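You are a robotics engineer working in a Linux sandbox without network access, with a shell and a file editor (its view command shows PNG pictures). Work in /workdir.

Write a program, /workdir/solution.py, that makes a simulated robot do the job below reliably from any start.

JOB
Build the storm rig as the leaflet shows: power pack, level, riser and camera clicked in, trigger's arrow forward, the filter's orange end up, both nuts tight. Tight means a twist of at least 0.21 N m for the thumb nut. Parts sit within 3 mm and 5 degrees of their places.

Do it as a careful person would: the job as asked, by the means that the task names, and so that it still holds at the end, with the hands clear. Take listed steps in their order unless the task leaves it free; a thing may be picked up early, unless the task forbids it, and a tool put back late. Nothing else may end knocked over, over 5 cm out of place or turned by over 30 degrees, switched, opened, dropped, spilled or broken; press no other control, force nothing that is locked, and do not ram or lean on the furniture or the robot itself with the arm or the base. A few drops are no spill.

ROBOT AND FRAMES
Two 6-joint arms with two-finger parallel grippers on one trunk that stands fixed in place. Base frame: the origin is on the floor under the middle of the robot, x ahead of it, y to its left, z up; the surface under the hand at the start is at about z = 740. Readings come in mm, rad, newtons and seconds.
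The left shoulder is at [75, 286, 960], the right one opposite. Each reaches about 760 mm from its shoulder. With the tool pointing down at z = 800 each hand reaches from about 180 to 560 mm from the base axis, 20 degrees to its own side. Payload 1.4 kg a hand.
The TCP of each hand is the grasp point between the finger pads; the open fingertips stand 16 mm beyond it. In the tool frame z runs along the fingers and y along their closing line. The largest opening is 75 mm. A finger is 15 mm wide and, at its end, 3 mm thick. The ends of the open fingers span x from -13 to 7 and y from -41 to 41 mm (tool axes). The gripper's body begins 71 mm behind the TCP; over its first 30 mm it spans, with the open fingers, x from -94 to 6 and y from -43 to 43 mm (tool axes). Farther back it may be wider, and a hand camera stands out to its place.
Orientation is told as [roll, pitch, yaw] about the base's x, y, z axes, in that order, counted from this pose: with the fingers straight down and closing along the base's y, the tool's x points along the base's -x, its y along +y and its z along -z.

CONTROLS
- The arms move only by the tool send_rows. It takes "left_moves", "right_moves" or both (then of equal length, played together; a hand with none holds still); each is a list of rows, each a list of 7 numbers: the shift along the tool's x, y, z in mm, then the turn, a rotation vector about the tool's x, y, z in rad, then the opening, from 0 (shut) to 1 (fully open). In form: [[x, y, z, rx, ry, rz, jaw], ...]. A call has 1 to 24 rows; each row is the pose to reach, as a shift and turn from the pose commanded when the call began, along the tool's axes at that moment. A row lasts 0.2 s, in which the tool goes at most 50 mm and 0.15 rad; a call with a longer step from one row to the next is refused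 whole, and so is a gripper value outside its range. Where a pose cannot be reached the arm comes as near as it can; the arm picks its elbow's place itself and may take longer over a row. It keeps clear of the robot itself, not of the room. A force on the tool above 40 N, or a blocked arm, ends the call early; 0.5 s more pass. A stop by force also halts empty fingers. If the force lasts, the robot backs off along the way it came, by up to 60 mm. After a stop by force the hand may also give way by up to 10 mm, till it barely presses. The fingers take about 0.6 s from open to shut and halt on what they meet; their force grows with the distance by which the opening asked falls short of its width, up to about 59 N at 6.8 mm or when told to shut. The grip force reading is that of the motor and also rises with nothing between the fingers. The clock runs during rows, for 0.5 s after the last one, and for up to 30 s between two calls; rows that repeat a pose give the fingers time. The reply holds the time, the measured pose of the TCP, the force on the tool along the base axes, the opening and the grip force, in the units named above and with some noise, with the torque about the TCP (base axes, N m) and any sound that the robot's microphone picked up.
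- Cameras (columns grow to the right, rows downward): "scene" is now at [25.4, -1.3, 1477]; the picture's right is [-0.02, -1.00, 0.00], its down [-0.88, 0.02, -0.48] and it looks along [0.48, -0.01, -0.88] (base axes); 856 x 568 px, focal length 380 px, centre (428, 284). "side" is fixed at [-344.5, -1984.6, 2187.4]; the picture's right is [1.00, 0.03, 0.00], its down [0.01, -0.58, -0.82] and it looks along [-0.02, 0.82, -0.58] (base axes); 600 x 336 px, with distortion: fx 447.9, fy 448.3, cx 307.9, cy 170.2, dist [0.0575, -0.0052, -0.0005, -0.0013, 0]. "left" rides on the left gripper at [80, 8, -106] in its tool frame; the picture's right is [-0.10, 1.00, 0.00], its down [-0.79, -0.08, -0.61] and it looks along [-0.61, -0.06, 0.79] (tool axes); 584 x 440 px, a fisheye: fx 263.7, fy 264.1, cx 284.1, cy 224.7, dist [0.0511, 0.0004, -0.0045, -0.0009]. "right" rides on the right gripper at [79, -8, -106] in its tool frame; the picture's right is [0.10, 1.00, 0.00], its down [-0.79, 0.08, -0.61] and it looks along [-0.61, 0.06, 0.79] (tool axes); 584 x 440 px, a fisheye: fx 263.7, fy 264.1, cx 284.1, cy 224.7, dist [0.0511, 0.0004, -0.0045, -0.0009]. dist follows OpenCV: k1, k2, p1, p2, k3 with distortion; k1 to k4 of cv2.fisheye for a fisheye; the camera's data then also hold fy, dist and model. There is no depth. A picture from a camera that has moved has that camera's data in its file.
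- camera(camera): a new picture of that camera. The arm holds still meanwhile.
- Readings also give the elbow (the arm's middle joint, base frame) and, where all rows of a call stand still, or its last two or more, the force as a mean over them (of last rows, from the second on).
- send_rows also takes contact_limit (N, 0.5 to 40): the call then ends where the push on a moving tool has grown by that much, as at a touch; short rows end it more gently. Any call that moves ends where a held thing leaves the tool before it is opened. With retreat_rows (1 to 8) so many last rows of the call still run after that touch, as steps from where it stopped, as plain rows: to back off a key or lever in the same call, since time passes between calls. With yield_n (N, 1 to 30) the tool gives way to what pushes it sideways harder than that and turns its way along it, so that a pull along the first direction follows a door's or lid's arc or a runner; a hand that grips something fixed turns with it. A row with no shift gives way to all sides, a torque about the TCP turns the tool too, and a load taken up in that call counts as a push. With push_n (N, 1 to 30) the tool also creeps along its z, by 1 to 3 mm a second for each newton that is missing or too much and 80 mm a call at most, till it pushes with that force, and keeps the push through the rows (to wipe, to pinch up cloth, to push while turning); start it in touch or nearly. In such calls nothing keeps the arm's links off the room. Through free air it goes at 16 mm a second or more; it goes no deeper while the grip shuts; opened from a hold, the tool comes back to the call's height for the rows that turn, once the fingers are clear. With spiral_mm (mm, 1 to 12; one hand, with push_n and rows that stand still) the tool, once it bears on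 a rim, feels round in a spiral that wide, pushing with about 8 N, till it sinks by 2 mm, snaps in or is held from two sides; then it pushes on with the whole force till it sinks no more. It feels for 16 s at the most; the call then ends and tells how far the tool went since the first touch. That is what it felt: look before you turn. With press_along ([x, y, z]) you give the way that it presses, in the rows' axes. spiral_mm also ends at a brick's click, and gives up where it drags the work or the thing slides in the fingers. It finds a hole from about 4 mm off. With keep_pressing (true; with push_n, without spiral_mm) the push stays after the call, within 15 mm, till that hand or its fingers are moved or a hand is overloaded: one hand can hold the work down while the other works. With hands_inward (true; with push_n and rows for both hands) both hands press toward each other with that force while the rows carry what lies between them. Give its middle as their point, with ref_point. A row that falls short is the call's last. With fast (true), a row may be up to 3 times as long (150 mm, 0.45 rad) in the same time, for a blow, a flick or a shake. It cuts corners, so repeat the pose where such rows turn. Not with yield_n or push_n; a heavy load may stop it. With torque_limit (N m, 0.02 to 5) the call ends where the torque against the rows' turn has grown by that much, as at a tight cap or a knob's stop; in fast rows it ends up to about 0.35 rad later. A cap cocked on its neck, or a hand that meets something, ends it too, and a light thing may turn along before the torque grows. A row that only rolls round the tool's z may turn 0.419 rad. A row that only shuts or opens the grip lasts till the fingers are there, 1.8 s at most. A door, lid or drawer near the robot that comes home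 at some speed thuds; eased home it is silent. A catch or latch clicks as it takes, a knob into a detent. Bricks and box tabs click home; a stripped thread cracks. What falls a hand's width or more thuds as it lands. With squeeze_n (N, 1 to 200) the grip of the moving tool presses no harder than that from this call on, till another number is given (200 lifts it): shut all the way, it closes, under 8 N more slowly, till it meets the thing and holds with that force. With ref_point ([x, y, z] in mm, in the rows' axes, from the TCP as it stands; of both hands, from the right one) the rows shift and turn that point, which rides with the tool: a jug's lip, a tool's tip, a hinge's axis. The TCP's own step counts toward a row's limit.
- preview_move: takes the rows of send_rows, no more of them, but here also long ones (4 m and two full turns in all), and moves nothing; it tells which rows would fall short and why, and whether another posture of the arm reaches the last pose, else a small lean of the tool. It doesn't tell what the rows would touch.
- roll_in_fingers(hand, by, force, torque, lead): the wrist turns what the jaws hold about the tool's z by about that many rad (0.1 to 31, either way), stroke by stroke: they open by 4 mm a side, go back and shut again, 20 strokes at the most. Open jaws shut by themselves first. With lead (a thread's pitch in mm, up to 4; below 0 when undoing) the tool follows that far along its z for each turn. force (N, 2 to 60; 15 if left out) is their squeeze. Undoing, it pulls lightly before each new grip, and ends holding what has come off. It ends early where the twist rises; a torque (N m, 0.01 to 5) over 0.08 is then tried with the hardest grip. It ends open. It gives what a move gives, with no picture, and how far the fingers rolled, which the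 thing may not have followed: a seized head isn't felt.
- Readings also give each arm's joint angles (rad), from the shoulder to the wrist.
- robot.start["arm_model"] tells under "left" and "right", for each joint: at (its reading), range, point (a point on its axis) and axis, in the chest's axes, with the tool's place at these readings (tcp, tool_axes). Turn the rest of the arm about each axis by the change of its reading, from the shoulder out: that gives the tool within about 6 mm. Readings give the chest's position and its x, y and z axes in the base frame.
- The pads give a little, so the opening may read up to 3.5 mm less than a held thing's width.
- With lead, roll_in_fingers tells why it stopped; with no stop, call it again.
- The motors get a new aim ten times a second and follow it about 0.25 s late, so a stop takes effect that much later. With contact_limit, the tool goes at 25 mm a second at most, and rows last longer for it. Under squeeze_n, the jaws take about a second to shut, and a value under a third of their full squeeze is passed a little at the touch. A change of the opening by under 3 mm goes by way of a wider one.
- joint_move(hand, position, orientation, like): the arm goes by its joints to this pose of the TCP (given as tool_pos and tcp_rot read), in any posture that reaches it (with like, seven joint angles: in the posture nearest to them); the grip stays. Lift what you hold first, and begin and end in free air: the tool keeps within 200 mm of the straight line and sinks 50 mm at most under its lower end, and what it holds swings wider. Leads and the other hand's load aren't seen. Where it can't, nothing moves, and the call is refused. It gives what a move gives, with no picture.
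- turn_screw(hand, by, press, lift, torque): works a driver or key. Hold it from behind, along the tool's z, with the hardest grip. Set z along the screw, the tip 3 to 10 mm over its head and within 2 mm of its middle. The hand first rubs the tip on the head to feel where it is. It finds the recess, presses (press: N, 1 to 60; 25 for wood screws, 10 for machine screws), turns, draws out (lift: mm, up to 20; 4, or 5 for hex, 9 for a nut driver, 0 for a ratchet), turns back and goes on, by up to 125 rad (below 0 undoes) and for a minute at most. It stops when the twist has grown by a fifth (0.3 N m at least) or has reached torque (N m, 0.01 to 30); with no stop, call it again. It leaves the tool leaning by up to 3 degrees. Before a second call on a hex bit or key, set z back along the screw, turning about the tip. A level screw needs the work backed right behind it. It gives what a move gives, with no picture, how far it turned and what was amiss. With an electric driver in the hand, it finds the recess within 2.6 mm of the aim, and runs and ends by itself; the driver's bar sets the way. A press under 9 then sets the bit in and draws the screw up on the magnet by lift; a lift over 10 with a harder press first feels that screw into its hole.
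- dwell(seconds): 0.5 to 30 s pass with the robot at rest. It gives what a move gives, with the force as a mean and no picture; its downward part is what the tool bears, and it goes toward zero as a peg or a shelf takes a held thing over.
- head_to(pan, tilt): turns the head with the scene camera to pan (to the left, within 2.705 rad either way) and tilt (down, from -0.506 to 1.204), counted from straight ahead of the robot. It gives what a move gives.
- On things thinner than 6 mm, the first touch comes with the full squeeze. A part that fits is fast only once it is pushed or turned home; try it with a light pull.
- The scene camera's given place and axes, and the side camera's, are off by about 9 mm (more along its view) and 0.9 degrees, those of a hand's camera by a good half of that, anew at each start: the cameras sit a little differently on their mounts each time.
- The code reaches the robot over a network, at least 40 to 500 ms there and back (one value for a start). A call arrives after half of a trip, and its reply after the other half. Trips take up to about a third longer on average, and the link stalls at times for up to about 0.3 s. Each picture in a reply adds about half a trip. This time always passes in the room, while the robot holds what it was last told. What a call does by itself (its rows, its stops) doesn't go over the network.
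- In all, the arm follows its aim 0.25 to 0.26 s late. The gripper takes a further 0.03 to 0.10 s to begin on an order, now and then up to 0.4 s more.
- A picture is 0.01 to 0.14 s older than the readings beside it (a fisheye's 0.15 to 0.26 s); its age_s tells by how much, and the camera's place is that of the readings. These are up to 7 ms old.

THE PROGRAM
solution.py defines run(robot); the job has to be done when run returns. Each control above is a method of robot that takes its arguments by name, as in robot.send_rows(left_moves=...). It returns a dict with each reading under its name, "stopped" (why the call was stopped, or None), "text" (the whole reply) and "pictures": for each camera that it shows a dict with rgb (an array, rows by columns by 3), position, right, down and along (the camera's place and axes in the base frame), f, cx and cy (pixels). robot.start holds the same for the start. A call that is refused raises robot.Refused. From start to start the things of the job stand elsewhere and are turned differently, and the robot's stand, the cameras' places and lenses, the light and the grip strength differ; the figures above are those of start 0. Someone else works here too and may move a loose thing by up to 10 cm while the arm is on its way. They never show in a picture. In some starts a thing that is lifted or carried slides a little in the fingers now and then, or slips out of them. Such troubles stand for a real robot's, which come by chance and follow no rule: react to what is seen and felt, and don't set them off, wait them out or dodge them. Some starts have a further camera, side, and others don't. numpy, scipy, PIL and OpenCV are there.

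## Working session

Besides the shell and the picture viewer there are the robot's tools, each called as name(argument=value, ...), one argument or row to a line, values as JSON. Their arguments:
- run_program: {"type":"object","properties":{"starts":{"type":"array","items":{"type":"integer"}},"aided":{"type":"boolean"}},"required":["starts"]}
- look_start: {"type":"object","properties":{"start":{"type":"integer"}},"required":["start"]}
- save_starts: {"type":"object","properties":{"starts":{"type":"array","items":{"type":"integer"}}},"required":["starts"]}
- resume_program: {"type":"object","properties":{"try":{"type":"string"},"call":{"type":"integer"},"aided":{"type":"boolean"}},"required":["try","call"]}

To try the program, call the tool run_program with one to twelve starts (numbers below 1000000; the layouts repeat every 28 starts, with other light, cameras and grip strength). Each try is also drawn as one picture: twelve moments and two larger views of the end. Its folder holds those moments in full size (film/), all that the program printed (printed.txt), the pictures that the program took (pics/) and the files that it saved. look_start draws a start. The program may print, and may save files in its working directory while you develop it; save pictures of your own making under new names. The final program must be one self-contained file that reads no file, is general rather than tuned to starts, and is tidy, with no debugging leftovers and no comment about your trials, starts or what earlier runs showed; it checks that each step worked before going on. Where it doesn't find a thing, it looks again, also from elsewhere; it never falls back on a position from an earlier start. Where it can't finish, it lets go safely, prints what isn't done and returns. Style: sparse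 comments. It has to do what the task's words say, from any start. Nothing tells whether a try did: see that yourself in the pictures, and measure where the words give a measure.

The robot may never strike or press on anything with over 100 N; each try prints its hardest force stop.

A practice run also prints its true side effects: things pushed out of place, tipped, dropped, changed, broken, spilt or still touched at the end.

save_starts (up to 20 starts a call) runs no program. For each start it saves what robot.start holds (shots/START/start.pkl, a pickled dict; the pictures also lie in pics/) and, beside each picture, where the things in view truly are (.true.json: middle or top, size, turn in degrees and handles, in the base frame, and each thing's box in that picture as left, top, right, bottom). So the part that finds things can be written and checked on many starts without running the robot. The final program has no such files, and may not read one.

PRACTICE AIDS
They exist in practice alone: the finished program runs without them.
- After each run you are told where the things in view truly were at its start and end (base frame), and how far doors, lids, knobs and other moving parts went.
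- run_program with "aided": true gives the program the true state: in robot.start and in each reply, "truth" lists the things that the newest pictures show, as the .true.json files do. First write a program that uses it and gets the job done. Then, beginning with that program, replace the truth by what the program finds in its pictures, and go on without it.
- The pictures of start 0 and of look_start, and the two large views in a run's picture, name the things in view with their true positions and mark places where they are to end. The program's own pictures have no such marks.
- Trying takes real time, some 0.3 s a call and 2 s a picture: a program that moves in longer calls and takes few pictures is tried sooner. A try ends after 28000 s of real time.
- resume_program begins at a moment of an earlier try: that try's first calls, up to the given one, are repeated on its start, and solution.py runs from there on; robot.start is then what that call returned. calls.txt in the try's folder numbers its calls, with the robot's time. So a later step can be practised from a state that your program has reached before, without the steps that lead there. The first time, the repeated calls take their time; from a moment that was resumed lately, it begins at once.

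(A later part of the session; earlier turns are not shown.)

```bash
cd /workdir && cat src/j_skills.py src/k_job.py
```

```text
# ---------------------------------------------------------------- handling parts

GRIP_SPREAD = np.array([1.0, 0.3, 1.0, 0.01, 0.015, 0.01])
CREEP_SPREAD = np.array([0.3, 0.05, 0.3, 0.002, 0.005, 0.002])
SLIDE_SPREAD = np.array([5, 0.3, 5, 0.01, 0.15, 0.02])
SEAT_SPREAD = np.array([0.4, 0.4, 0.4, 0.006, 0.006, 0.012])


def backed(T, distance):
    return T @ pose((0, 0, -distance))


class Skills(Hands):
    def see_held(self, view, arm):
        """Follows the part in the hand, which may have slid. The hand's shadow makes it harder to tell."""
        part = arm.held
        self.belief.loosen(arm.grasp.slot, CREEP_SPREAD)
        match, (M, spread) = self.match(view, part), self.expected(view, part)
        slide = adjoint(inv(part.local)) * SLIDE_SPREAD
        if self.fit(match, M, spread + slide @ slide.T).merit > self.fit(match, M, spread).merit + 0.08:
            self.belief.loosen(arm.grasp.slot, SLIDE_SPREAD)
        return self.track(view, part, least=0.25)

    def watch_held(self, arm, *others):
        """Looks at the part in the hand and at what it is to meet."""
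        view, seen = self.look(arm, *others)
        if self.see_held(view, arm) is False:
            raise Setback(f'the {arm.held.kind.name} does not show in the hand')
        return seen

    def holds(self, arm):
        return max(arm.grip.width - 4.5, -1) < arm.opening < arm.grip.width + (2.5 if arm.grip.fine else 8)

    def tool_for(self, arm, T):
        """The tool's pose that brings the held part to T."""
        return T @ inv(arm.held.T) @ arm.T

    def best_twin(self, costs, arm, grip, kind, T, layout):
        for margin in (1, 0):
            found = costs(arm, grip, kind, T, layout, margin)
            if np.isfinite(found.min()):
                return kind.twins[found.argmin()]
        raise Setback(f'there is no room for the hand at the {kind.name}')

    def held_twin(self, costs, arm, T, base=None):
        grip = replace(arm.grip, T=inv(arm.held.T) @ arm.T)
        return self.best_twin(costs, arm, grip, arm.held.kind, T, self.layout(base))

    def close_in(self, arm, thing, hold):
        """Brings the open fingers round a thing. `hold` is the tool's pose in the thing's frame."""
        def check():
            seen = self.look(arm, thing)[1][thing]
            if thing.kind.round:
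                thing.local = thing.local @ spin(2, yaw_of(before) - yaw_of(thing.T))
            if seen is False or max(gap(before, thing.T) / np.array([18, 0.2])) > 1:
                raise Setback(f'the {thing.kind.name} does not stand as expected')
        before = thing.T
        self.go(arm, backed(thing.T @ hold, BACK_OFF))
        check()
        self.reach(arm, backed(thing.T @ hold, BACK_OFF - 5), 8)
        self.reach(arm, backed(thing.T @ hold, 26), 3, 10)
        check()
        if gap(arm.T, backed(thing.T @ hold, 26))[0] > 4:
            self.reach(arm, backed(thing.T @ hold, 26), 3, 10)
        self.reach(arm, thing.T @ hold, 1.2, 6, contact_limit=14)

    def relax(self, arm):
        """Lets the hand give way till it no longer strains at what it holds."""
        self.play(arm, [np.eye(4)] * 5, yield_n=1.5)

    def let_go(self, arm, play=4.0):
        self.set_jaw(arm, open_for(arm.grip, play))
        arm.held = None
        arm.bear(0)
        self.straight(arm, backed(arm.T, BACK_OFF), 14)

    def take_hold(self, part, way):
        arm, grip, kind = way.arm, way.grip, part.kind
        hold = self.best_twin(pick_costs, arm, grip, kind, part.T, without(self.layout(part), part)) @ grip.T
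        arm.jaw, arm.grip = open_for(grip), grip
        self.close_in(arm, part, hold)
        offset = untwist(inv(arm.T) @ part.T @ hold) * (1, 0, 1, 0, 1, 0)
        self.set_jaw(arm, 0)
        if not self.holds(arm):
            self.let_go(arm, 9)
            raise Setback(f'the fingers did not get hold of the {kind.name}')
        arm.held, arm.home = part, (part.parent, part.local)
        arm.grasp.reset(arm, twist(offset), GRIP_SPREAD * (1 if grip.fine else (1.5, 2, 1.5, 6, 2, 6)))
        part.reset(arm.grasp, inv(hold), np.zeros(6))
        arm.bear(kind.mass)

    def pick(self, part, way):
        arm, kind = way.arm, part.kind
        self.take_hold(part, way)
        self.reach(arm, raised(arm.T, kind.lift + HOVER), 4, 8)
        if not self.holds(arm):
            raise Setback(f'the {kind.name} did not come up with the hand')

    def set_down(self, arm):
        """Lowers the held part on to the table below it."""
        part = arm.held
        spot = standing(*part.T[:2, 3], yaw_of(part.T))
        self.reach(arm, self.tool_for(arm, raised(spot, 5)), 2, 8)
        self.straight(arm, self.tool_for(arm, raised(spot, -5)), 3, contact_limit=5)
        part.reset(None, standing(*part.T[:2, 3], yaw_of(part.T)), on_table(3, 0.04))
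        self.let_go(arm, 8)
        self.look(arm, part)

    def put_down(self, arm, spot):
        self.go(arm, self.tool_for(arm, raised(spot @ self.held_twin(pick_costs, arm, spot), 20)))
        self.watch_held(arm)
        self.set_down(arm)

    def slide_plate(self, way, goal):
        """The plate is too heavy to carry: the hand takes half of its weight and slides it."""
        arm, plate = way.arm, self.plate
        self.take_hold(plate, way)
        path = slide(plate.T, goal, int(max(gap(plate.T, goal) / np.array([40, 0.3]))) + 2)
        try:
            self.straight(arm, raised(arm.T, 8), 6)
            for T in path[1:]:
                self.straight(arm, self.tool_for(arm, standing(*T[:2, 3], yaw_of(T), plate.T[2, 3])), 10)
            self.reach(arm, self.tool_for(arm, standing(*goal[:2, 3], yaw_of(goal), plate.T[2, 3])), 4, 8)
        finally:
            self.relax(arm)
            plate.reset(None, standing(*plate.T[:2, 3], yaw_of(plate.T)), on_table(5, 0.05))
            self.let_go(arm, 8)
        self.look(arm, plate)

    def drag(self, part, way, shift):
        """Draws a flat part over the table with shut fingertips."""
        arm, before = way.arm, part.T
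        arm.jaw = 0
        self.go(arm, raised(part.T @ way.grip.T, 25))
        for height in (12, 5):
            if not self.look(arm, part)[1][part] or norm(part.T[:3, 3] - before[:3, 3]) > 18:
                raise Setback(f'the {part.kind.name} does not stand as expected')
            self.reach(arm, pose(part.T[:3, 3] + height * EZ, before[:3, :3]) @ way.grip.T, 1.0, 6)
        self.straight(arm, raised(arm.T, -12), 3, contact_limit=4)
        self.press(arm, -EZ, 8)
        start = arm.T
        for share in np.linspace(0, 1, int(norm(shift) / 25) + 2)[1:]:
            self.straight(arm, pose(share * shift + (arm.T - start)[2, 3] * EZ) @ start, 6, push_n=8,
                          press_along=(-EZ @ arm.T[:3, :3]).tolist())
        part.reset(None, pose((arm.T - start)[:3, 3] * (1, 1, 0)) @ part.T, on_table(10, 0.1))
        self.relax(arm)
        self.reach(arm, raised(arm.T, 25), 5, 10)
        self.look(arm, part)

    def press(self, arm, direction, force, rows=6, **options):
        along = direction @ arm.T[:3, :3]
        return self.play(arm, [np.eye(4)] * rows, push_n=force, press_along=along.tolist(), **options)

    def press_home(self, arm, part):
        """Presses on a part's top with shut fingertips; it then lies flat in its seat."""
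        def over(height):
            return backed(pose(apply(part.T, part.kind.top) + height * EZ, turn), FINGER[0, 0])
        turn = arm.T[:3, :3]
        self.set_jaw(arm, 0)
        self.reach(arm, over(20), 3, 12)
        self.look(arm, part)
        self.reach(arm, over(8), 1.5, 8)
        self.straight(arm, over(-4), 3, contact_limit=5)
        for force in (12, 20, 28) if part.kind.clicks else (8,):
            if not self.clicked():
                self.press(arm, -EZ, force, 8)
        self.reach(arm, over(30), 6, 10)

    def insert(self, arm, base, at):
        """Brings the held part into its seat, which lies at `at` in the frame of `base`."""
        part, kind = arm.held, arm.held.kind
        twin = self.held_twin(seat_costs, arm, base.T @ at, base)
        depth, out = norm(kind.entry), unit(kind.entry)

        def tool(distance, up=0.0):
            return self.tool_for(arm, base.T @ at @ pose(distance * out + up * EZ) @ twin)

        def miss():
            return (inv(base.T @ at) @ part.T)[:3, 3]
        self.go(arm, tool(depth + HOVER, 10))
        self.sounds.clear()
        self.watch_held(arm, base)
        self.reach(arm, tool(depth + 6), 1.0, 8)
        self.watch_held(arm, base)
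        self.reach(arm, tool(depth + 2.5), 0.6, 4)
        self.watch_held(arm, base)
        self.note('aimed', miss())
        self.reach(arm, tool(depth + 2), 0.6, 4)
        self.straight(arm, tool(kind.drop - 2), 3, contact_limit=6)
        self.note('lowered', miss())
        if miss() @ out > max(depth - 3, kind.drop + 3):
            self.press(arm, -base.T[:3, :3] @ out, 10, spiral_mm=3)
            self.note('spiral', miss())
        if not (kind.drop or self.clicked()):
            self.press(arm, -base.T[:3, :3] @ out, 12, 8)
            self.note('pressed', miss())
        self.watch_held(arm, base)
        self.note('seen', miss())
        if miss() @ out > kind.drop + 4 and not self.clicked():
            self.reach(arm, tool(depth + HOVER), 3, 8)
            raise Setback(f'the {kind.name} did not go home')
        self.relax(arm)
        part.reset(base, at @ twin, SEAT_SPREAD + 1.5 * np.r_[out, 0, 0, 0])
        self.let_go(arm)
        self.look(arm, part)
        self.note('left', miss(), self.sounds)
        if not self.clicked() if kind.clicks else miss() @ out > 1.5 and kind.top:
            self.press_home(arm, part)
            self.look(arm, part)
            self.note('pressed home', miss(), self.sounds)


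# ---------------------------------------------------------------- the job

class Builder(Skills):
    def __init__(self, robot):
        super().__init__(robot)
        self.fitted = {}

    def visit(self, arm, point, distances=(200, 300)):
        """Looks at a point on the table with a hand's camera. Gives the view, or None if the arm cannot get there."""
        q = self.viewpoints(arm, point, distances)
        if not len(q):
            return None
        self.park(self.other(arm))
        self.travel(arm, q[np.argmin(norm(q - arm.q)[:6])])
        return self.look(arm)[0]

    def tour(self):
        """Gauges both arms against the plate and has a close look at every thing."""
        for arm in self.arms:
            for jaw in (FULL_OPENING, 30):
                arm.jaw = jaw
                self.visit(arm, self.middle(self.plate), (260, 340))
            for thing in self.loose():
                if not thing.examined and thing.kind is not LEAFLET and (thing.T[1, 3] < -40) == (arm.side > 0):
                    arm.jaw = self.rng.uniform(15, FULL_OPENING)
                    self.visit(arm, self.middle(thing))

    def search(self):
        """Looks with the head, and with the hands for what that does not show: first where it cannot see."""
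        view = self.survey()
        points = grid(np.arange(max(self.table[0, 0], 170) + 20, 720, 40), np.arange(*self.table[:, 1], 40), [TABLE + 10])
        need = np.ones(len(points))
        for _ in range(14):
            if view:
                uv, free = view.pixel(points), np.float32(self.unexplained(view))
                need *= np.where(view.shows(uv) & (view.sample(uv, free) > 0.5), 0.15, 1)
            need *= flat_distances(self.layout(), points) > 0
            if all(t.known for t in self.things):
                return
            near = norm(points[:, None] - points) < 110
            best = (near @ need).argmax()
            need[near[best]] *= 0.5
            arms = sorted(self.arms, key=lambda arm: arm.side * points[best, 1])
            view = self.visit(arms[0], points[best], (240, 380)) or self.visit(arms[1], points[best], (240, 380))
            if view:
                self.find_missing(view, [0.6])

    def pick_ways(self, part, layout):
        found = ways(pick_costs, self.arms, part.kind, part.T, layout)
        if min(found.values(), default=np.inf) > 5 and part.parent is None:
            found.update(odd_ways(self.arms, part.kind, part.T, layout, self.rng))
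        return found

    def step_of(self, part):
        return max(step for step, (kind, _, _) in enumerate(STEPS) if kind is part.kind)

    def shift_aside(self, part, later):
        """Sets a part where it stands clear of a later layout. False if there is no way to."""
        layout = without(self.layout(part), part)
        easy = {(arm, grip): 0 for arm in self.arms for grip in usable_grips(part.kind) if grip.cost < 0.2}
        way, spot = stopover(part.kind, self.pick_ways(part, layout), easy, layout, later, self.table, self.rng)
        self.note('aside', part.kind.name, way and way.cost)
        if way:
            self.pick(part, way)
            self.put_down(way.arm, spot)
        return way is not None

    def movable(self):
        return [t for t in self.loose() if t.kind.grips and t is not self.plate]

    def clear_the_rig(self):
        """Shifts the parts that could not be taken any more once the rig has grown beside them."""
        for part in self.movable():
            rig = rig_before(self.step_of(part), self.plate.T)
            if can_pick(self.arms, part.kind, part.T, {}) and not can_pick(self.arms, part.kind, part.T, rig):
                self.shift_aside(part, rig)

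    def get_at(self, part):
        """Draws a part nearer, or shifts a neighbour that bars the way to it. False if neither helps."""
        kind, layout = part.kind, without(self.layout(part), part)
        if part.parent is None and kind.top and kind.top[2] < 20:
            way, shift = drag_plan(self.arms, kind, part.T, layout, self.rng)
            if way:
                self.note('drag', kind.name, shift, way.cost)
                self.drag(part, way, shift)
                return True
        for other in sorted(self.movable(), key=lambda t: -t.shape.reach):
            if other is not part and norm(other.T[:3, 3] - part.T[:3, 3]) < 350:
                found = self.pick_ways(part, without(layout, other))
                if found:
                    arm, grip = min(found, key=found.get)
                    later = {**rig_before(self.step_of(other), self.plate.T), **lane(arm, part.T)}
                    if self.shift_aside(other, later):
                        return True
        return False

    def place_plate(self):
        plate = self.plate
        goal, blockers = plate_plan(self.arms, plate, self.layout(), self.table)
        self.note('plate', plate.T[:2, 3], np.degrees(yaw_of(plate.T)), goal[:2, 3], np.degrees(yaw_of(goal)), [t.kind.name for t in blockers])
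        swept = {Ghost(PLATE.shape, i): (T, 10) for i, T in enumerate(slide(plate.T, goal, 6))}
        for part in blockers:
            if not self.shift_aside(part, {**swept, **rig_before(self.step_of(part), goal)}):
                raise Setback(f'the {part.kind.name} cannot be shifted')
        if max(gap(plate.T, goal) * np.array([1, 100])) > 5:
            way = plate_way(self.arms, slide(plate.T, goal, 9), without(self.layout(), plate))
            if way is None:
                raise Setback('the plate cannot be slid into reach')
            self.slide_plate(way, goal)

    def seat_of(self, step):
        _, under, at = STEPS[step]
        return self.plate if under is None else self.fitted[under], pose(at)

    def candidates(self, step):
        return [t for t in self.present() if t.kind is STEPS[step][0] and t not in self.fitted.values()]

    def choose(self, step):
        """The part to take for a step, how, and where to set it down if it has to be gripped anew."""
        kind, (base, at), options = STEPS[step][0], self.seat_of(step), []
        for part in self.candidates(step):
            layout = without(self.layout(part), part)
            first = self.pick_ways(part, layout)
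            second = ways(seat_costs, self.arms, kind, base.T @ at, without(self.layout(base), part), True)
            way = best_way(first, second)
            if way:
                options.append((way.cost, part, way, None))
            if part.parent is None and (way is None or way.cost > 4):
                way, spot = stopover(kind, first, second, layout, {}, self.table, self.rng)
                if way:
                    options.append((way.cost + 2, part, way, spot))
        return min(options, key=lambda option: option[0], default=[None] * 4)[1:]

    def fetch(self, step):
        """Gets the step's part into a hand, with a grip that serves at its seat."""
        for _ in range(5):
            part, way, spot = self.choose(step)
            if way is None:
                if not any(self.get_at(part) for part in self.candidates(step)):
                    break
                continue
            self.note('step', step, part.kind.name, way.arm.name, np.degrees(lean_of(way.grip.T @ TOOL_DOWN)).round(), round(way.cost, 1), spot is not None)
            self.pick(part, way)
            if spot is None:
                return way.arm
            self.put_down(way.arm, spot)
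        raise Setback(f'no way to bring a {STEPS[step][0].name} to its place')

    def fit_part(self, step):
        arm = next((arm for arm in self.arms if arm.held), None)
        if arm is None:
            self.clear_the_rig()
            arm = self.fetch(step)
        part = arm.held
        self.insert(arm, *self.seat_of(step))
        self.fitted[step] = part

    def recover(self):
        for arm in self.arms:
            if arm.held and not self.holds(arm):
                arm.held.lose()
                arm.held, arm.jaw = None, FULL_OPENING
                arm.bear(0)
            if not arm.held:
                self.park(arm)
        if not any(arm.held for arm in self.arms):
            self.search()

    def persist(self, action, *arguments, tries=4):
        for attempt in range(tries):
            try:
                if attempt:
                    self.recover()
                return action(*arguments)
            except Setback as setback:
                last = setback
                print(f'Setback: {setback}.')
        raise last
```

```bash
cd /workdir && cat mk.py rec.py show.py mkres.py; echo ------; cat tmp/x_main.py; echo -----; cat tmp/mo.sh; cat tmp/mock.py 2>/dev/null; cat tmp/ed.py; echo ----; cat dev.py; ls tmp | head -100; ls runs
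```

```text
"""python mk.py [devfile] -> solution.py = src + recorder + devfile"""
import sys,glob
s=''.join(open(f).read() for f in sorted(glob.glob('src/*.py'))).rstrip()+'\n'
if len(sys.argv)>1:
    s+=open('rec.py').read()+open(sys.argv[1]).read()
open('solution.py','w').write(s)


import sys, pickle, time, traceback, base64, zlib, io
np.set_printoptions(precision=1,suppress=True,linewidth=200)
class Rec:
    def __init__(s,robot): s.r=robot; s.start=robot.start; s.Refused=robot.Refused; s.log=[('start',{},s.strip(robot.start),0)]; s.t0=time.process_time(); s.last=robot.start; s.n=0
    def strip(s,r): return {**r,'pictures':{k:{a:b for a,b in p.items() if a!='rgb'} for k,p in r.get('pictures',{}).items()}}
    def __getattr__(s,name):
        def f(**kw):
            try: r=getattr(s.r,name)(**kw)
            except s.Refused as e: s.log.append((name,kw,{'refused':str(e)},time.process_time()-s.t0)); raise
            s.n+=1; s.log.append((name,kw,s.strip(r),time.process_time()-s.t0)); s.last={**s.last,**r}; return r
        return f
    def note(s,*a): s.log.append(('note',{},tuple(list(x) if isinstance(x,list) else x for x in a),time.process_time()-s.t0))
def run(robot):
    R=Rec(robot); globals()['print']=lambda *a:R.note('PRINT',*a)
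    try: main(R)
    except Exception: R.note('CRASH',traceback.format_exc()[-900:] if not isinstance(sys.exc_info()[1],Setback) else sys.exc_info()[1].args)
    finally:
        del globals()['print']; pickle.dump(R.log,open('calls.pkl','wb'))
        print('cpu %.0f calls %d'%(time.process_time()-R.t0,R.n),[str(l[2])[:200] for l in R.log if l[0]=='note' and l[2][0] not in('mark','state')][-1:])
KINDS={k.name:k for k in (PLATE,LEVEL,PACK,WEIGHT,RISER,CAMERA,TRIGGER,HOLDER,DARK_FILTER,TALL_FILTER,POST,ROOF,NUT)}
ALLK={**KINDS,**{k.name:k for k in (FILTER_STAND,POST_STAND,LEAFLET)}}
class _P(pickle.Pickler):
    def persistent_id(s,o):
        if isinstance(o,Kind): return 'K'+o.name
        if isinstance(o,Shape): return 'S'+[n for n,k in ALLK.items() if k.shape is o][0]
        if type(o).__name__ in('Rec','Still','Mock'): return 'R'
        if isinstance(o,type) and o.__name__ in ('Builder','Belief','Arm','Frame','Thing','Kinematics','Grip','Way'): return 'C'+o.__name__
def freeze(E):
    f=io.BytesIO(); _P(f).dump(E); return zlib.compress(f.getvalue())
def thaw(b,R=None):
    u=pickle.Unpickler.__new__(_U); u.__init__(io.BytesIO(zlib.decompress(b))); u.R=R; return u.load()
class _U(pickle.Unpickler):
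    def persistent_load(s,p): return s.R if p=='R' else ALLK[p[1:]] if p[0]=='K' else ALLK[p[1:]].shape if p[0]=='S' else globals()[p[1:]]
def _short(t): return t.kind.name.split()[-1][:4] if isinstance(t,Thing) else 'F'
if not hasattr(Eyes,'note'):
    Eyes.note=lambda s,*a: s.robot.note(*a) if hasattr(s.robot,'note') else None
    _fit0,_track0,_look0,_find0,_pic0=Eyes.fit,Eyes.track,Eyes.look,Eyes.find,Eyes.picture
    TR=[]
    def _fit(s,m,M,S,turns=None):
        f=_fit0(s,m,M,S,turns); sh=untwist(inv(M)@f.M); s.lastfit=f'{f.merit:.2f}/{sh@np.linalg.solve(S,sh):.0f}'; return f
    def _track(s,v,t,*a,**k):
        s.lastfit=''; x=_track0(s,v,t,*a,**k)
        if s.lastfit: TR.append({True:'',False:'!',None:'?'}[x]+_short(t)+s.lastfit)
        return x
    def _find(s,v,t,*a,**k):
        T=t.T; was=t.known; x=_find0(s,v,t,*a,**k)
        if x and was: TR.append(f'FOUND {_short(t)} {norm(T[:3,3]-t.T[:3,3]):.0f}mm {np.degrees(gap(T,t.T)[1]):.0f}deg')
        elif not was: TR.append(('+' if x else '-')+_short(t))
        return x
    def _pic(s,arm=None):
        if isinstance(s.robot,Rec): s.note('state',freeze(s))
        return _pic0(s,arm)
    def _wrap(f,tag):
        def g(s,*a):
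            TR.clear(); x=f(s,*a); s.note(tag,' '.join(TR)); return x
        return g
    Eyes.fit,Eyes.track,Eyes.find,Eyes.picture=_fit,_track,_find,_pic
    Eyes.look,Eyes.survey=_wrap(Eyes.look,'look'),_wrap(Eyes.survey,'survey')
    Skills.see_held=_wrap(Skills.see_held,'held')
def from_truth(E,truth,sd=6):
    T={}
    for t in truth: T.setdefault(t['name'],[]).append(t)
    for th in E.things:
        k=th.kind
        if k in IN_STANDS:
            ms=[t for kk,_ in IN_STANDS[k] for t in T.get(kk.name,[])]
            if ms: th.reset(None,standing(*np.mean([m['centre'][:2] for m in ms],0),-PI/2),on_table(sd,.05)); th.known=True
        elif th.parent is None and T.get(k.name):
            t=T[k.name].pop(); th.reset(None,standing(*t['centre'][:2],np.radians(t['yaw']))@pose(-k.shape.middle*(1,1,0)),on_table(sd,.05)); th.known=True
"""python show.py RUNGLOB [level] [from call] [to call]: 0 notes, 1 + looks, 2 + contact calls, 3 all"""
import sys,glob,pickle,numpy as np,re
np.set_printoptions(precision=1,suppress=True,linewidth=200)
lv=int(sys.argv[2]) if len(sys.argv)>2 else 0; a=int(sys.argv[3]) if len(sys.argv)>3 else 0; b=int(sys.argv[4]) if len(sys.argv)>4 else 1e9
def fm(x): return f'{x:.1f}' if isinstance(x,float) else re.sub(r' +',' ',str(x)).replace('[ ','[')
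for d in sorted(glob.glob('/workdir/runs/'+sys.argv[1])):
    print('==',d.split('/')[-1]); L=pickle.load(open(d+'/calls.pkl','rb')); n=L[0][2].get('offset',0)-1
    for name,kw,r,t in L:
        if name!='note' and 'refused' not in r: n+=1
        if not a<=n<=b: continue
        if name=='note':
            if r[0] in('state','mark') or r[0] in('look','survey','held') and lv<1: continue
            print(n,*map(fm,r))
        elif 'refused' in r: print(n,'REFUSED',r['refused'][:200])
        elif name not in('camera','start'):
            opt={k:v for k,v in kw.items() if not k.endswith('_moves') and k!='press_along'}; h='left' if 'left_moves' in kw or kw.get('hand')=='left' else 'right'
            extra=[l for l in r['text'].split('\n') if not re.match(r'(left|right)[_ ]|clock|chest|head pan',l)]
            if lv>=3 or lv>=2 and opt or r['stopped'] and lv>=1 or 'heard' in r:
                print(n,h[0],len(kw.get(h+'_moves',[])),opt or '',fm(np.array(r[h+'_tool_pos'])),'F',fm(np.array(r[h+'_wrist_force']).round()),'w',r[h+'_grip_width'],' '.join(extra)[:260])
"""python mkres.py RUN CALL devfile : state saved right after CALL (a mark or a picture follows) is embedded as STATE"""
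import sys,glob,pickle,base64
run,call=sys.argv[1],int(sys.argv[2]); n=-1; best=None
L=pickle.load(open(glob.glob(f'runs/{run}')[-1]+'/calls.pkl','rb'))
n=L[0][2].get('offset',0)-1
for name,kw,r,t in L:
    if name!='note' and 'refused' not in r: n+=1
    if name=='note' and r[0] in('state','mark') and n==call and best is None: best=r[-1]
assert best
s=''.join(open(f).read() for f in sorted(glob.glob('src/*.py'))).rstrip()+'\n'+open('rec.py').read()
s+=f"STATE={base64.b64encode(best)!r}\ndef resumed(R):\n    R.n={call}; R.log[0][2]['offset']={call}; E=thaw(base64.b64decode(STATE),R); return E\n"
open('solution.py','w').write(s+open(sys.argv[3]).read())
------
def main(R):
    E=Builder(R); E.swing_clear(); E.survey(); E.persist(E.tour); E.persist(E.search); E.persist(E.place_plate)
    for step in range(6):
        E.note('mark',step,R.n,freeze(E)); E.persist(E.fit_part,step,tries=3)
    E.note('mark',step+1,R.n,freeze(E))
-----
cd /workdir; a=(); b=(); i=0; for s in "$@"; do if (( i%2 )); then b+=($s); else a+=($s); fi; i=$((i+1)); done
python tmp/mock.py ${a[@]} > tmp/mo_a.txt 2>&1 & python tmp/mock.py ${b[@]} > tmp/mo_b.txt 2>&1; wait; cat tmp/mo_a.txt tmp/mo_b.txt | uniq | cut -c1-260
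"""no-vision mock: python tmp/mock.py layouts..."""
exec(open('dev.py').read())
import re
class Mock:
    class Refused(Exception): pass
    def __init__(s,st): s.start=st; s.r={k:v for k,v in st.items() if k!='pictures'}; s.n=0; s.rows=0; s.log=[]; s.pics=0
    def note(s,*a):
        if a[0] not in('state','mark','look','survey'): s.log.append(a)
    def send_rows(s,**kw):
        s.n+=1; h='left' if 'left_moves' in kw else 'right'; rows=np.array(kw[h+'_moves']); arm=s.E.arms[h=='right']; s.rows+=len(rows)
        P=twist(np.vstack([np.zeros(6),rows[:,:6]])); a,b=gap(P[:-1],P[1:])
        if a.max()>50 or b.max()>.15 or len(rows)>24: raise s.Refused(f'step {a.max()} {b.max()} {len(rows)}')
        T=arm.told(arm.q)@P[-1]
        if 'contact_limit' in kw and arm.held and kw['contact_limit']<10: T=raised(T,2 if kw['contact_limit']==6 else 5) if arm.held.kind is not TRIGGER else T
        s.r[h+'_tool_pos']=T[:3,3]; s.r[h+'_tcp_rot']=Rotation.from_matrix((T@TOOL_DOWN)[:3,:3]).as_euler('xyz')
        w=rows[-1,6]*75; s.r[h+'_grip_width']=w if w>0 or not arm.grip else arm.grip.width-.5
        return {**s.r,'stopped':None,'text':'',**({'heard':'snap'} if 'push_n' in kw else {})}
    def roll_in_fingers(s,**kw): return {**s.r,'stopped':'twist','text':''}
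def world(s):
    f=f'tmp/world{s}.pkl'; st=pickle.load(open(f'shots/{s}/start.pkl','rb')); R=Mock(st)
    if not os.path.exists(f):
        E=Builder(R); from_truth(E,truth_of(s),.5); v=E.view(st['pictures']['scene'])
        for t in E.loose(): E.track(v,t)
        E.outline_table(v); E.find(v,E.things[2],.3); E.outline_table(v); from_truth(E,truth_of(s),.5); E.belief.P*=0.02
        open(f,'wb').write(freeze(E))
    E=R.E=thaw(open(f,'rb').read(),R)
    for a in E.arms: a.nudge(Kinematics.MEAN-a.kin.values)
    for t in E.things: t.examined=True
    return E,R
class Seen(dict):
    def __missing__(s,k): return True
def look(s,arm,*a):
    s.robot.pics+=1
    for t in dict.fromkeys([*s.loose(),*a]):
        if norm(s.middle(t)-arm.camera.T[:3,3])<330+2*t.shape.reach: s.belief.measure(s.belief.relation(t,arm.camera),np.zeros(6),[.8,.8,.8,.01,.01,.01])
    return None,Seen()
def why(E,step):
    K=STEPS[step][0]; base,at=E.seat_of(step)
    for part in E.present():
        if part.kind is K and part not in E.fitted.values():
            for tag,T,lay,offs,play in (('pick',part.T,without(E.layout(part),part),lift_offsets(K),9),('seat',base.T@at,without(E.layout(base),part),seat_offsets(K),4)):
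                ok=0; best=-9; blk={}
                for arm in E.arms:
                    for g in usable_grips(K):
                        if np.isfinite(grip_costs(arm,g,K,T,lay,offs,play).min()): ok+=1; continue
                        rm=joint_room(arm.kin.joints(T@pose(offs)@(K.twins@g.T)[:,None])).min(1).max(); best=max(best,rm)
                        if np.isfinite(grip_costs(arm,g,K,T,{},offs,play).min()):
                            b=tuple(sorted({short(t) for t in lay if not np.isfinite(grip_costs(arm,g,K,T,{t:lay[t]},offs,play).min())})); blk[b]=blk.get(b,0)+1
                if not ok: E.note('PRINT',f'  {tag} at {T[:2,3].round()} yaw {np.degrees(yaw_of(T)):.0f} dist {min(norm(T[:2,3]-(60,y)) for y in (-300,300)):.0f} room {best:.2f} {blk}')
Skills.see_held=lambda *a:True; Eyes.look=look; Eyes.survey=lambda s:None; Builder.search=lambda s:None
for s in map(int,sys.argv[1:]):
    E,R=world(s); t0=time.time(); out=[]; pr=print; print=lambda *a:R.note('PRINT',*a)
    miss=[short(t) for t in E.things if not t.known]
    try:
        E.swing_clear(); E.persist(E.place_plate)
        for step in range(len(STEPS)):
            if STEPS[step][0] is NUT and sum(t.kind is NUT and t.known and t not in E.fitted.values() for t in E.things)==0: continue
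            E.persist(E.fit_part,step,tries=2)
    except Setback as e:
        if 'no way' in str(e): why(E,step)
    print=pr
    for l in R.log:
        if l[0]=='plate': out.append(f'({l[1][0]:.0f},{l[1][1]:.0f},{l[2]:.0f})->({l[3][0]:.0f},{l[3][1]:.0f},{l[4]:.0f})'+''.join('~'+n.split()[-1][:4] for n in l[5]))
        if l[0]=='step': out.append(l[2].split()[-1][:3]+f':{l[3][0]}{l[4]:.0f}'+(f'[{l[5]:.0f}]' if l[5]>6 else '')+'>'*l[6])
        if l[0] in('aside','drag'): out.append({'aside':'~','drag':'DRAG'}[l[0]]+l[1].split()[-1][:4]+'X'*(l[2] is None))
        if l[0]=='PRINT': out.append('\n    !!'+l[1])
    print(s,miss or '',' '.join(out),f'| {R.n}c {R.rows}r {R.pics}p {time.time()-t0:.0f}s',flush=True)
def sub(f,a,b,n=1):
    f=[x for x in __import__('glob').glob('/workdir/src/'+f+'*')][0] if len(f)==1 else f
    s=open(f).read(); assert s.count(a)>=1,(f,a); open(f,'w').write(s.replace(a,b) if n==0 else s.replace(a,b,n))
def between(f,a,b,new):
    """replace from the start of a up to (not including) b"""
    f=[x for x in __import__('glob').glob('/workdir/src/'+f+'*')][0] if len(f)==1 else f
    s=open(f).read(); i=s.index(a); j=s.index(b,i+len(a)) if b else len(s); open(f,'w').write(s[:i]+new+s[j:])
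----
import os
os.environ['OMP_NUM_THREADS']=os.environ['OPENBLAS_NUM_THREADS']='1'
import sys,glob,pickle,json,time
from PIL import Image
for _f in sorted(glob.glob('/workdir/src/*.py')): exec(compile(open(_f).read(),_f,'exec'))
cv2.setNumThreads(1)
np.set_printoptions(precision=2,suppress=True,linewidth=200)
def logs(pat):
    out=[]
    for f in sorted(glob.glob(f'/workdir/runs/{pat}/log.pkl')):
        for tag,c,r in pickle.load(open(f,'rb')): out.append((f.split('/')[-2],tag,c,r))
    return out
def sheet(ims,cols,name='/workdir/tmp/m.png'):
    ims=list(ims); h=max(i.shape[0] for i in ims); w=max(i.shape[1] for i in ims)
    ims=[np.pad(i,((0,h-i.shape[0]),(0,w-i.shape[1]),(0,0))) for i in ims]
    while len(ims)%cols: ims.append(np.zeros_like(ims[0]))
    Image.fromarray(np.vstack([np.hstack(ims[i:i+cols]) for i in range(0,len(ims),cols)])).save(name)
PAL=[(255,0,255),(0,255,255),(0,255,0),(255,0,0)]
def zoom(view,c,span,n=500,draw=(),gamma=.7,label=None):
    """virtual camera on point c (camera frame); draw = list of uv arrays"""
    a=unit(c); D=np.linalg.norm(c); u=unit(-EX+a[0]*a) if view.fisheye is not None else unit(EX-a[0]*a); v=np.cross(a,u); s=(np.arange(n)-n/2)*span/n
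    uv=view.project(c+s[None,:,None]*u+s[:,None,None]*v).astype(np.float32)
    im=cv2.remap(view.raw,uv,None,cv2.INTER_CUBIC); im=(255*np.clip(im/255,0,1)**gamma).astype(np.uint8)
    for k,pts in enumerate(draw):
        if not len(pts): continue
        d=view.rays(pts); d=d*(D/(d@a))[:,None]; xy=np.c_[d@u,d@v]*n/span+n/2
        for x,y in xy:
            if 0<=x<n and 0<=y<n: cv2.circle(im,(int(x*16),int(y*16)),14,PAL[k%4],-1,cv2.LINE_AA,4)
    if label is not None: cv2.putText(im,str(label),(3,16),0,.55,(255,0,0),2)
    return im
def overlay(E,view,k=1.,label=None,crop=None):
    im=cv2.resize(np.clip(view.rgb*170,0,255).astype(np.uint8),None,fx=k,fy=k,interpolation=cv2.INTER_CUBIC)
    for t in E.present():
        m=Match(view,[(t.shape,np.eye(4))],E.scene(view,[t])); M=inv(view.camera.T)@t.T
        e=m.edges(M,m.nearby(M),int(np.clip(m.size(M)*2.5*k,15,250)))
        for x,y in (e.uv+.5)*k-.5: cv2.circle(im,(int(x*16),int(y*16)),9,PAL[0],-1,cv2.LINE_AA,4)
    if crop: im=np.ascontiguousarray(im[int(crop[1]*k):int(crop[3]*k),int(crop[0]*k):int(crop[2]*k)])
    if label is not None: cv2.putText(im,str(label),(3,16),0,.55,(255,0,0),2)
    return im
def truth_of(s):
    T={}
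    for f in sorted(glob.glob(f'/workdir/shots/{s%28}/pics/*.true.json')):
        for t in json.load(open(f))['things']: T[(t['name'],tuple(t['centre']))]=t
    return list(T.values())
def errors(E,truth):
    out={}
    for i,t in enumerate(E.things):
        ts=[u for u in truth if u['name']==t.kind.name]
        if t not in E.present(): out[t]=None; continue
        if not ts: continue
        c=apply(t.T,t.shape.middle); u=min(ts,key=lambda u:norm(np.array(u['centre'])-c))
        out[t]=np.r_[c-u['centre'],0 if t.kind.round else np.degrees(wrap(yaw_of(t.T)-np.radians(u['yaw']),t.kind.period))]
    return out
def short(t): return t.kind.name.split()[-1][:4]
class Still:
    def __init__(s,start): s.start=start
def calls(run):
    d=glob.glob(f'/workdir/runs/{run}')[-1]; L=pickle.load(open(d+'/calls.pkl','rb')); n=L[0][2].get('offset',0)
    F={c:sorted(glob.glob(f'{d}/pics/*_{c}.png'),key=lambda f:int(f.split('/')[-1].split('_')[0])) for c in ('left','right','scene','side')}
    for name,kw,r,t in L:
        if name=='note': continue
        r['no']=n
        for c,p in r.get('pictures',{}).items(): p['file']=F[c].pop(0) if F.get(c) else None
        n+=1
    return L
def pic(p): return {**p,'rgb':np.array(Image.open(p['file']).convert('RGB'))}
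exec(open('/workdir/rec.py').read()); np.set_printoptions(precision=2)
def start_of(L): return {**L[0][2],'pictures':{k:pic(p) for k,p in L[0][2]['pictures'].items()}}
def shots_of(E,L):
    for name,kw,r,t in L[1:]:
        if name=='note' or 'refused' in r: continue
        if 'left_tool_pos' in r: E.take(r)
        for c,p in r['pictures'].items():
            yield {a.name:a for a in E.arms}.get(c),pic(p),r
RUNS14=[f'014_start{s}' for s in (30,31,32,34,35,36,45,47,50,52,54,55)]
def moment(run,n):
    """state just before picture call n, the view, and the arm"""
    L=calls(run); k=-1; state=None
    for name,kw,r,t in L:
        if name=='note':
            if r[0]=='state': state=r[1]
        elif 'refused' not in r and r['no']==n:
            E=thaw(state,Still(None)); c=kw['camera']; arm={a.name:a for a in E.arms}.get(c); p=pic(r['pictures'][c])
            E.picture=lambda a=None:E.view(p,arm); return E,arm,r
def closeup(E,v,t,span=None,n=400,label=None,things=None):
    M=inv(v.camera.T)@t.T; d=[]
    for u in things or [t]:
        m=Match(v,[(u.shape,np.eye(4))],E.scene(v,[u])); N=inv(v.camera.T)@u.T; d.append(m.edges(N,m.nearby(N),300).uv)
    return zoom(v,apply(M,t.shape.middle),span or 2.6*t.shape.reach,n,d,label=label)
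def kind(E,k): return [t for t in E.things if t.kind is k]
a.py
b.py
c.py
cam.pkl
cam.py
col.py
col0.pkl
col1.pkl
colshow.py
d.py
e.py
ed.py
f.py
finger.pkl
finger.py
follow.py
g.py
h.py
i.py
kin1.pkl
kin1.py
kin2.py
kin3.py
m.png
m1.png
m2.png
m3.png
m4.png
mo.sh
mo_a.txt
mo_b.txt
mock.py
o1.txt
o2.txt
park.py
plan.py
plate.py
relog.py
riser.py
selfc.py
small.py
stands.py
surv.py
t.py
top.py
trk.py
world0.pkl
world1.pkl
world10.pkl
world11.pkl
world12.pkl
world13.pkl
world14.pkl
world15.pkl
world16.pkl
world17.pkl
world18.pkl
world19.pkl
world2.pkl
world20.pkl
world21.pkl
world22.pkl
world23.pkl
world24.pkl
world25.pkl
world26.pkl
world27.pkl
world3.pkl
world4.pkl
world5.pkl
world6.pkl
world7.pkl
world8.pkl
world9.pkl
x1.py
x_click.py
x_click2.py
x_collect.py
x_main.py
x_t.py
003_start6
004_start0
005_start0
006_start0
006_start12
006_start14
007_start0
007_start12
007_start14
007_start3
008_start0
008_start1
008_start10
008_start20
008_start21
008_start5
009_start12
010_start14
011_start0
012_start0
012_start1
013_start30
013_start31
014_start30
014_start31
014_start32
014_start34
014_start35
014_start36
014_start45
014_start47
014_start50
014_start52
014_start54
014_start55
015_start1
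015_start4
015_start5
016_start1
016_start4
016_start5
017_start5
018_start5
019_start5
020_start1
020_start4
020_start5
020_start8
```

```bash
cd /workdir && ls runs/020_start1 runs/020_start1/film; tail -3 runs/020_start1/calls.txt; tail -3 runs/020_start4/calls.txt; python show.py '020_start[14]' 0 | cut -c1-150 | grep -v -e aimed -e lowered -e pressed | tail -70; cat tmp/f.py | head -30
```

```text
runs/020_start1:
calls.pkl
calls.txt
film
film.png
pics
printed.txt
solution.py

runs/020_start1/film:
00_0s.png
01_39s.png
02_59s.png
03_87s.png
04_107s.png
05_136s.png
06_165s.png
07_208s.png
08_249s.png
09_311s.png
10_364s.png
11_450s.png
218 447.5 s send_rows
219 449.7 s send_rows
220 450.1 s camera
289 587.1 s send_rows
290 589.3 s send_rows
291 589.5 s camera
== 020_start1
26 plate [347.8 -54.2] -91.1 [320. -100.] -75.0 []
43 step 0 bubble level right 0.0 1.3 False
66 r 8 {'push_n': 12} [290.7 -201.5 774.8] F [1. -1. 13.] w 23.2 heard: snap
67 seen [-0.2 0.6 -2.2]
70 left [0. 0. 0.3] ['snap']
70 step 1 power pack right 20.0 1.6 False
95 r 8 {'push_n': 12} [385. -79.4 784.7] F [2. 1. 12.] w 38.2 heard: snap
96 seen [-1.7 -0.2 -1.5]
99 left [-0.3 0. -0.5] ['snap']
99 step 2 round weight left 0.0 1.7 False
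127 seen [-0.1 -0.2 -1.3]
130 left [-0.2 0.1 -0.6] ['snap']
130 step 3 round weight left 30.0 2.6 False
159 seen [2.7 -0.3 -1.4]
162 left [0.1 -0.1 -0.2] ['snap']
162 step 4 camera riser right 12.0 1.7 False
189 r 8 {'push_n': 12} [321. -96.8 800.9] F [-0. 2. 12.] w 65.7 heard: snap
190 seen [0.2 0.2 -0. ]
193 left [-0.1 -0. 0.5] ['snap']
193 step 5 silver camera right 0.0 0.0 False
216 r 6 {'contact_limit': 6} [338.2 -128.6 865.7] F [2. 1. -3.] w 41.9 heard: snap stopped in row 6 (right hand): the force on the tool changed by as 
217 seen [0.4 -1.2 -0.1]
220 left [0.1 -0. -0. ] ['snap']
== 020_start4
26 plate [409.9 -35.1] -91.4 [300. -20.] -91.4 ['thumb nut', 'bubble level']
76 PRINT Setback: the right hand met something on its way.
79 plate [365.4 -29.6] -91.0 [300. -20.] -91.0 []
97 step 0 bubble level left 0.0 1.0 False
122 l 6 {'push_n': 10, 'spiral_mm': 3} [255.8 -110.3 775.4] F [4. -4. 2.] w 23.4 the left tool went since the first touch: [0.7, -0.2, -5.8] heard: sn
122 spiral [0.8 0.2 -0.6]
123 seen [0.5 0.6 -1.3]
126 left [0.1 0.2 -0.8] ['snap']
126 step 1 power pack right 30.0 1.0 False
150 r 8 {'push_n': 12} [365.6 -16.7 791.1] F [-2. -2. 12.] w 38.2 heard: snap
151 seen [-1.8 -0. -0.5]
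154 left [0.1 0.1 0.2] ['snap']
154 step 2 round weight left 30.0 2.6 False
181 seen [1.8 2.9 -1.6]
184 left [0.2 0.1 -0.2] ['snap']
184 step 3 round weight left 38.0 2.9 False
213 seen [2.5 3.5 -0.7]
216 left [0.2 0.2 0. ] ['snap']
216 step 4 camera riser right 0.0 1.1 True
234 step 4 camera riser right 0.0 0.9 False
259 r 8 {'push_n': 12} [297.4 -11.7 806.4] F [-2. -1. 10.] w 65.5 heard: snap
260 seen [-0.5 0.1 0.1]
263 left [-0.1 -0. 0.5] ['snap']
263 step 5 silver camera right 0.0 1.1 False
287 r 6 {'push_n': 10, 'spiral_mm': 3} [311.9 -56.6 868.1] F [1. 5. 3.] w 41.7 the right tool went since the first touch: [-1.3, 1.4, -5.7] heard: sna
287 spiral [-0.3 -1.3 -0.2]
288 seen [-0.3 -1.3 -0.2]
291 left [-0.1 -0.2 0.3] ['snap']
import sys; sys.path.insert(0,'.')
from vis import *
import glob
tl=np.array([754.5,106.5,997]);tr=np.array([793.6,-306.3,997])
u=(tr-tl)/np.linalg.norm(tr-tl); back=np.array([-u[1],u[0],0]); up=0.5*back+np.array([0,0,.866]); a=tl-297*up
fs=sorted(glob.glob('runs/004_start0/pics/0*_right.png'))[1:]
k=0;rows=[]
for v in (225,140,60):
    row=[]
    for s in (380,295,210,125,45):
        p=load(fs[k][:-4]);k+=1
        row.append(rect(p,a+u*(s-55)+up*(v+45),u,-up,110,110,5))
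    rows.append(row[::-1])
Image.fromarray(np.vstack([np.hstack(r[:3]) for r in rows])).save('tmp/m.png')
Image.fromarray(np.vstack([np.hstack(r[3:]) for r in rows])).save('tmp/m2.png')
```

View /workdir/start0/pics/000_scene.png

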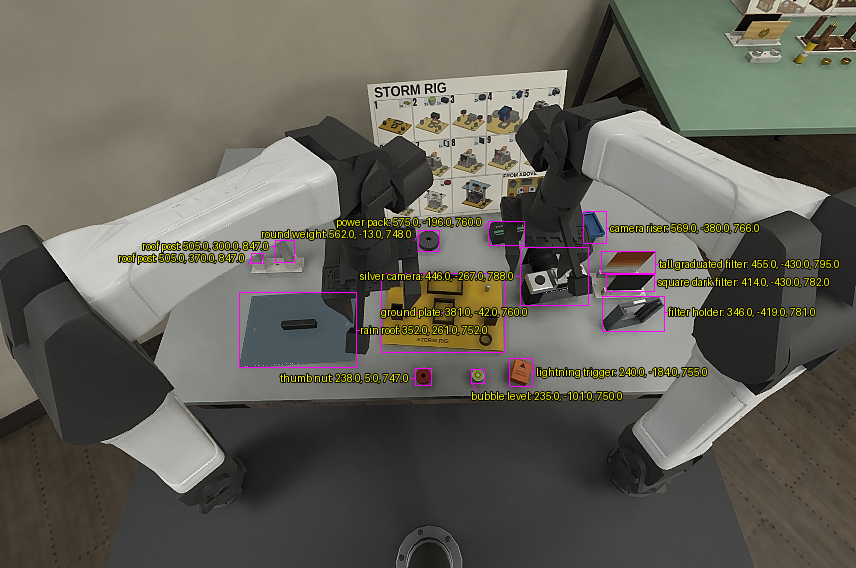

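```bash
cd /workdir && python tmp/f.py && python -c "
from PIL import Image
for f in ('m','m2'): print(Image.open('tmp/%s.png'%f).size)"
```

```text
(1650, 1650)
(1100, 1650)
```

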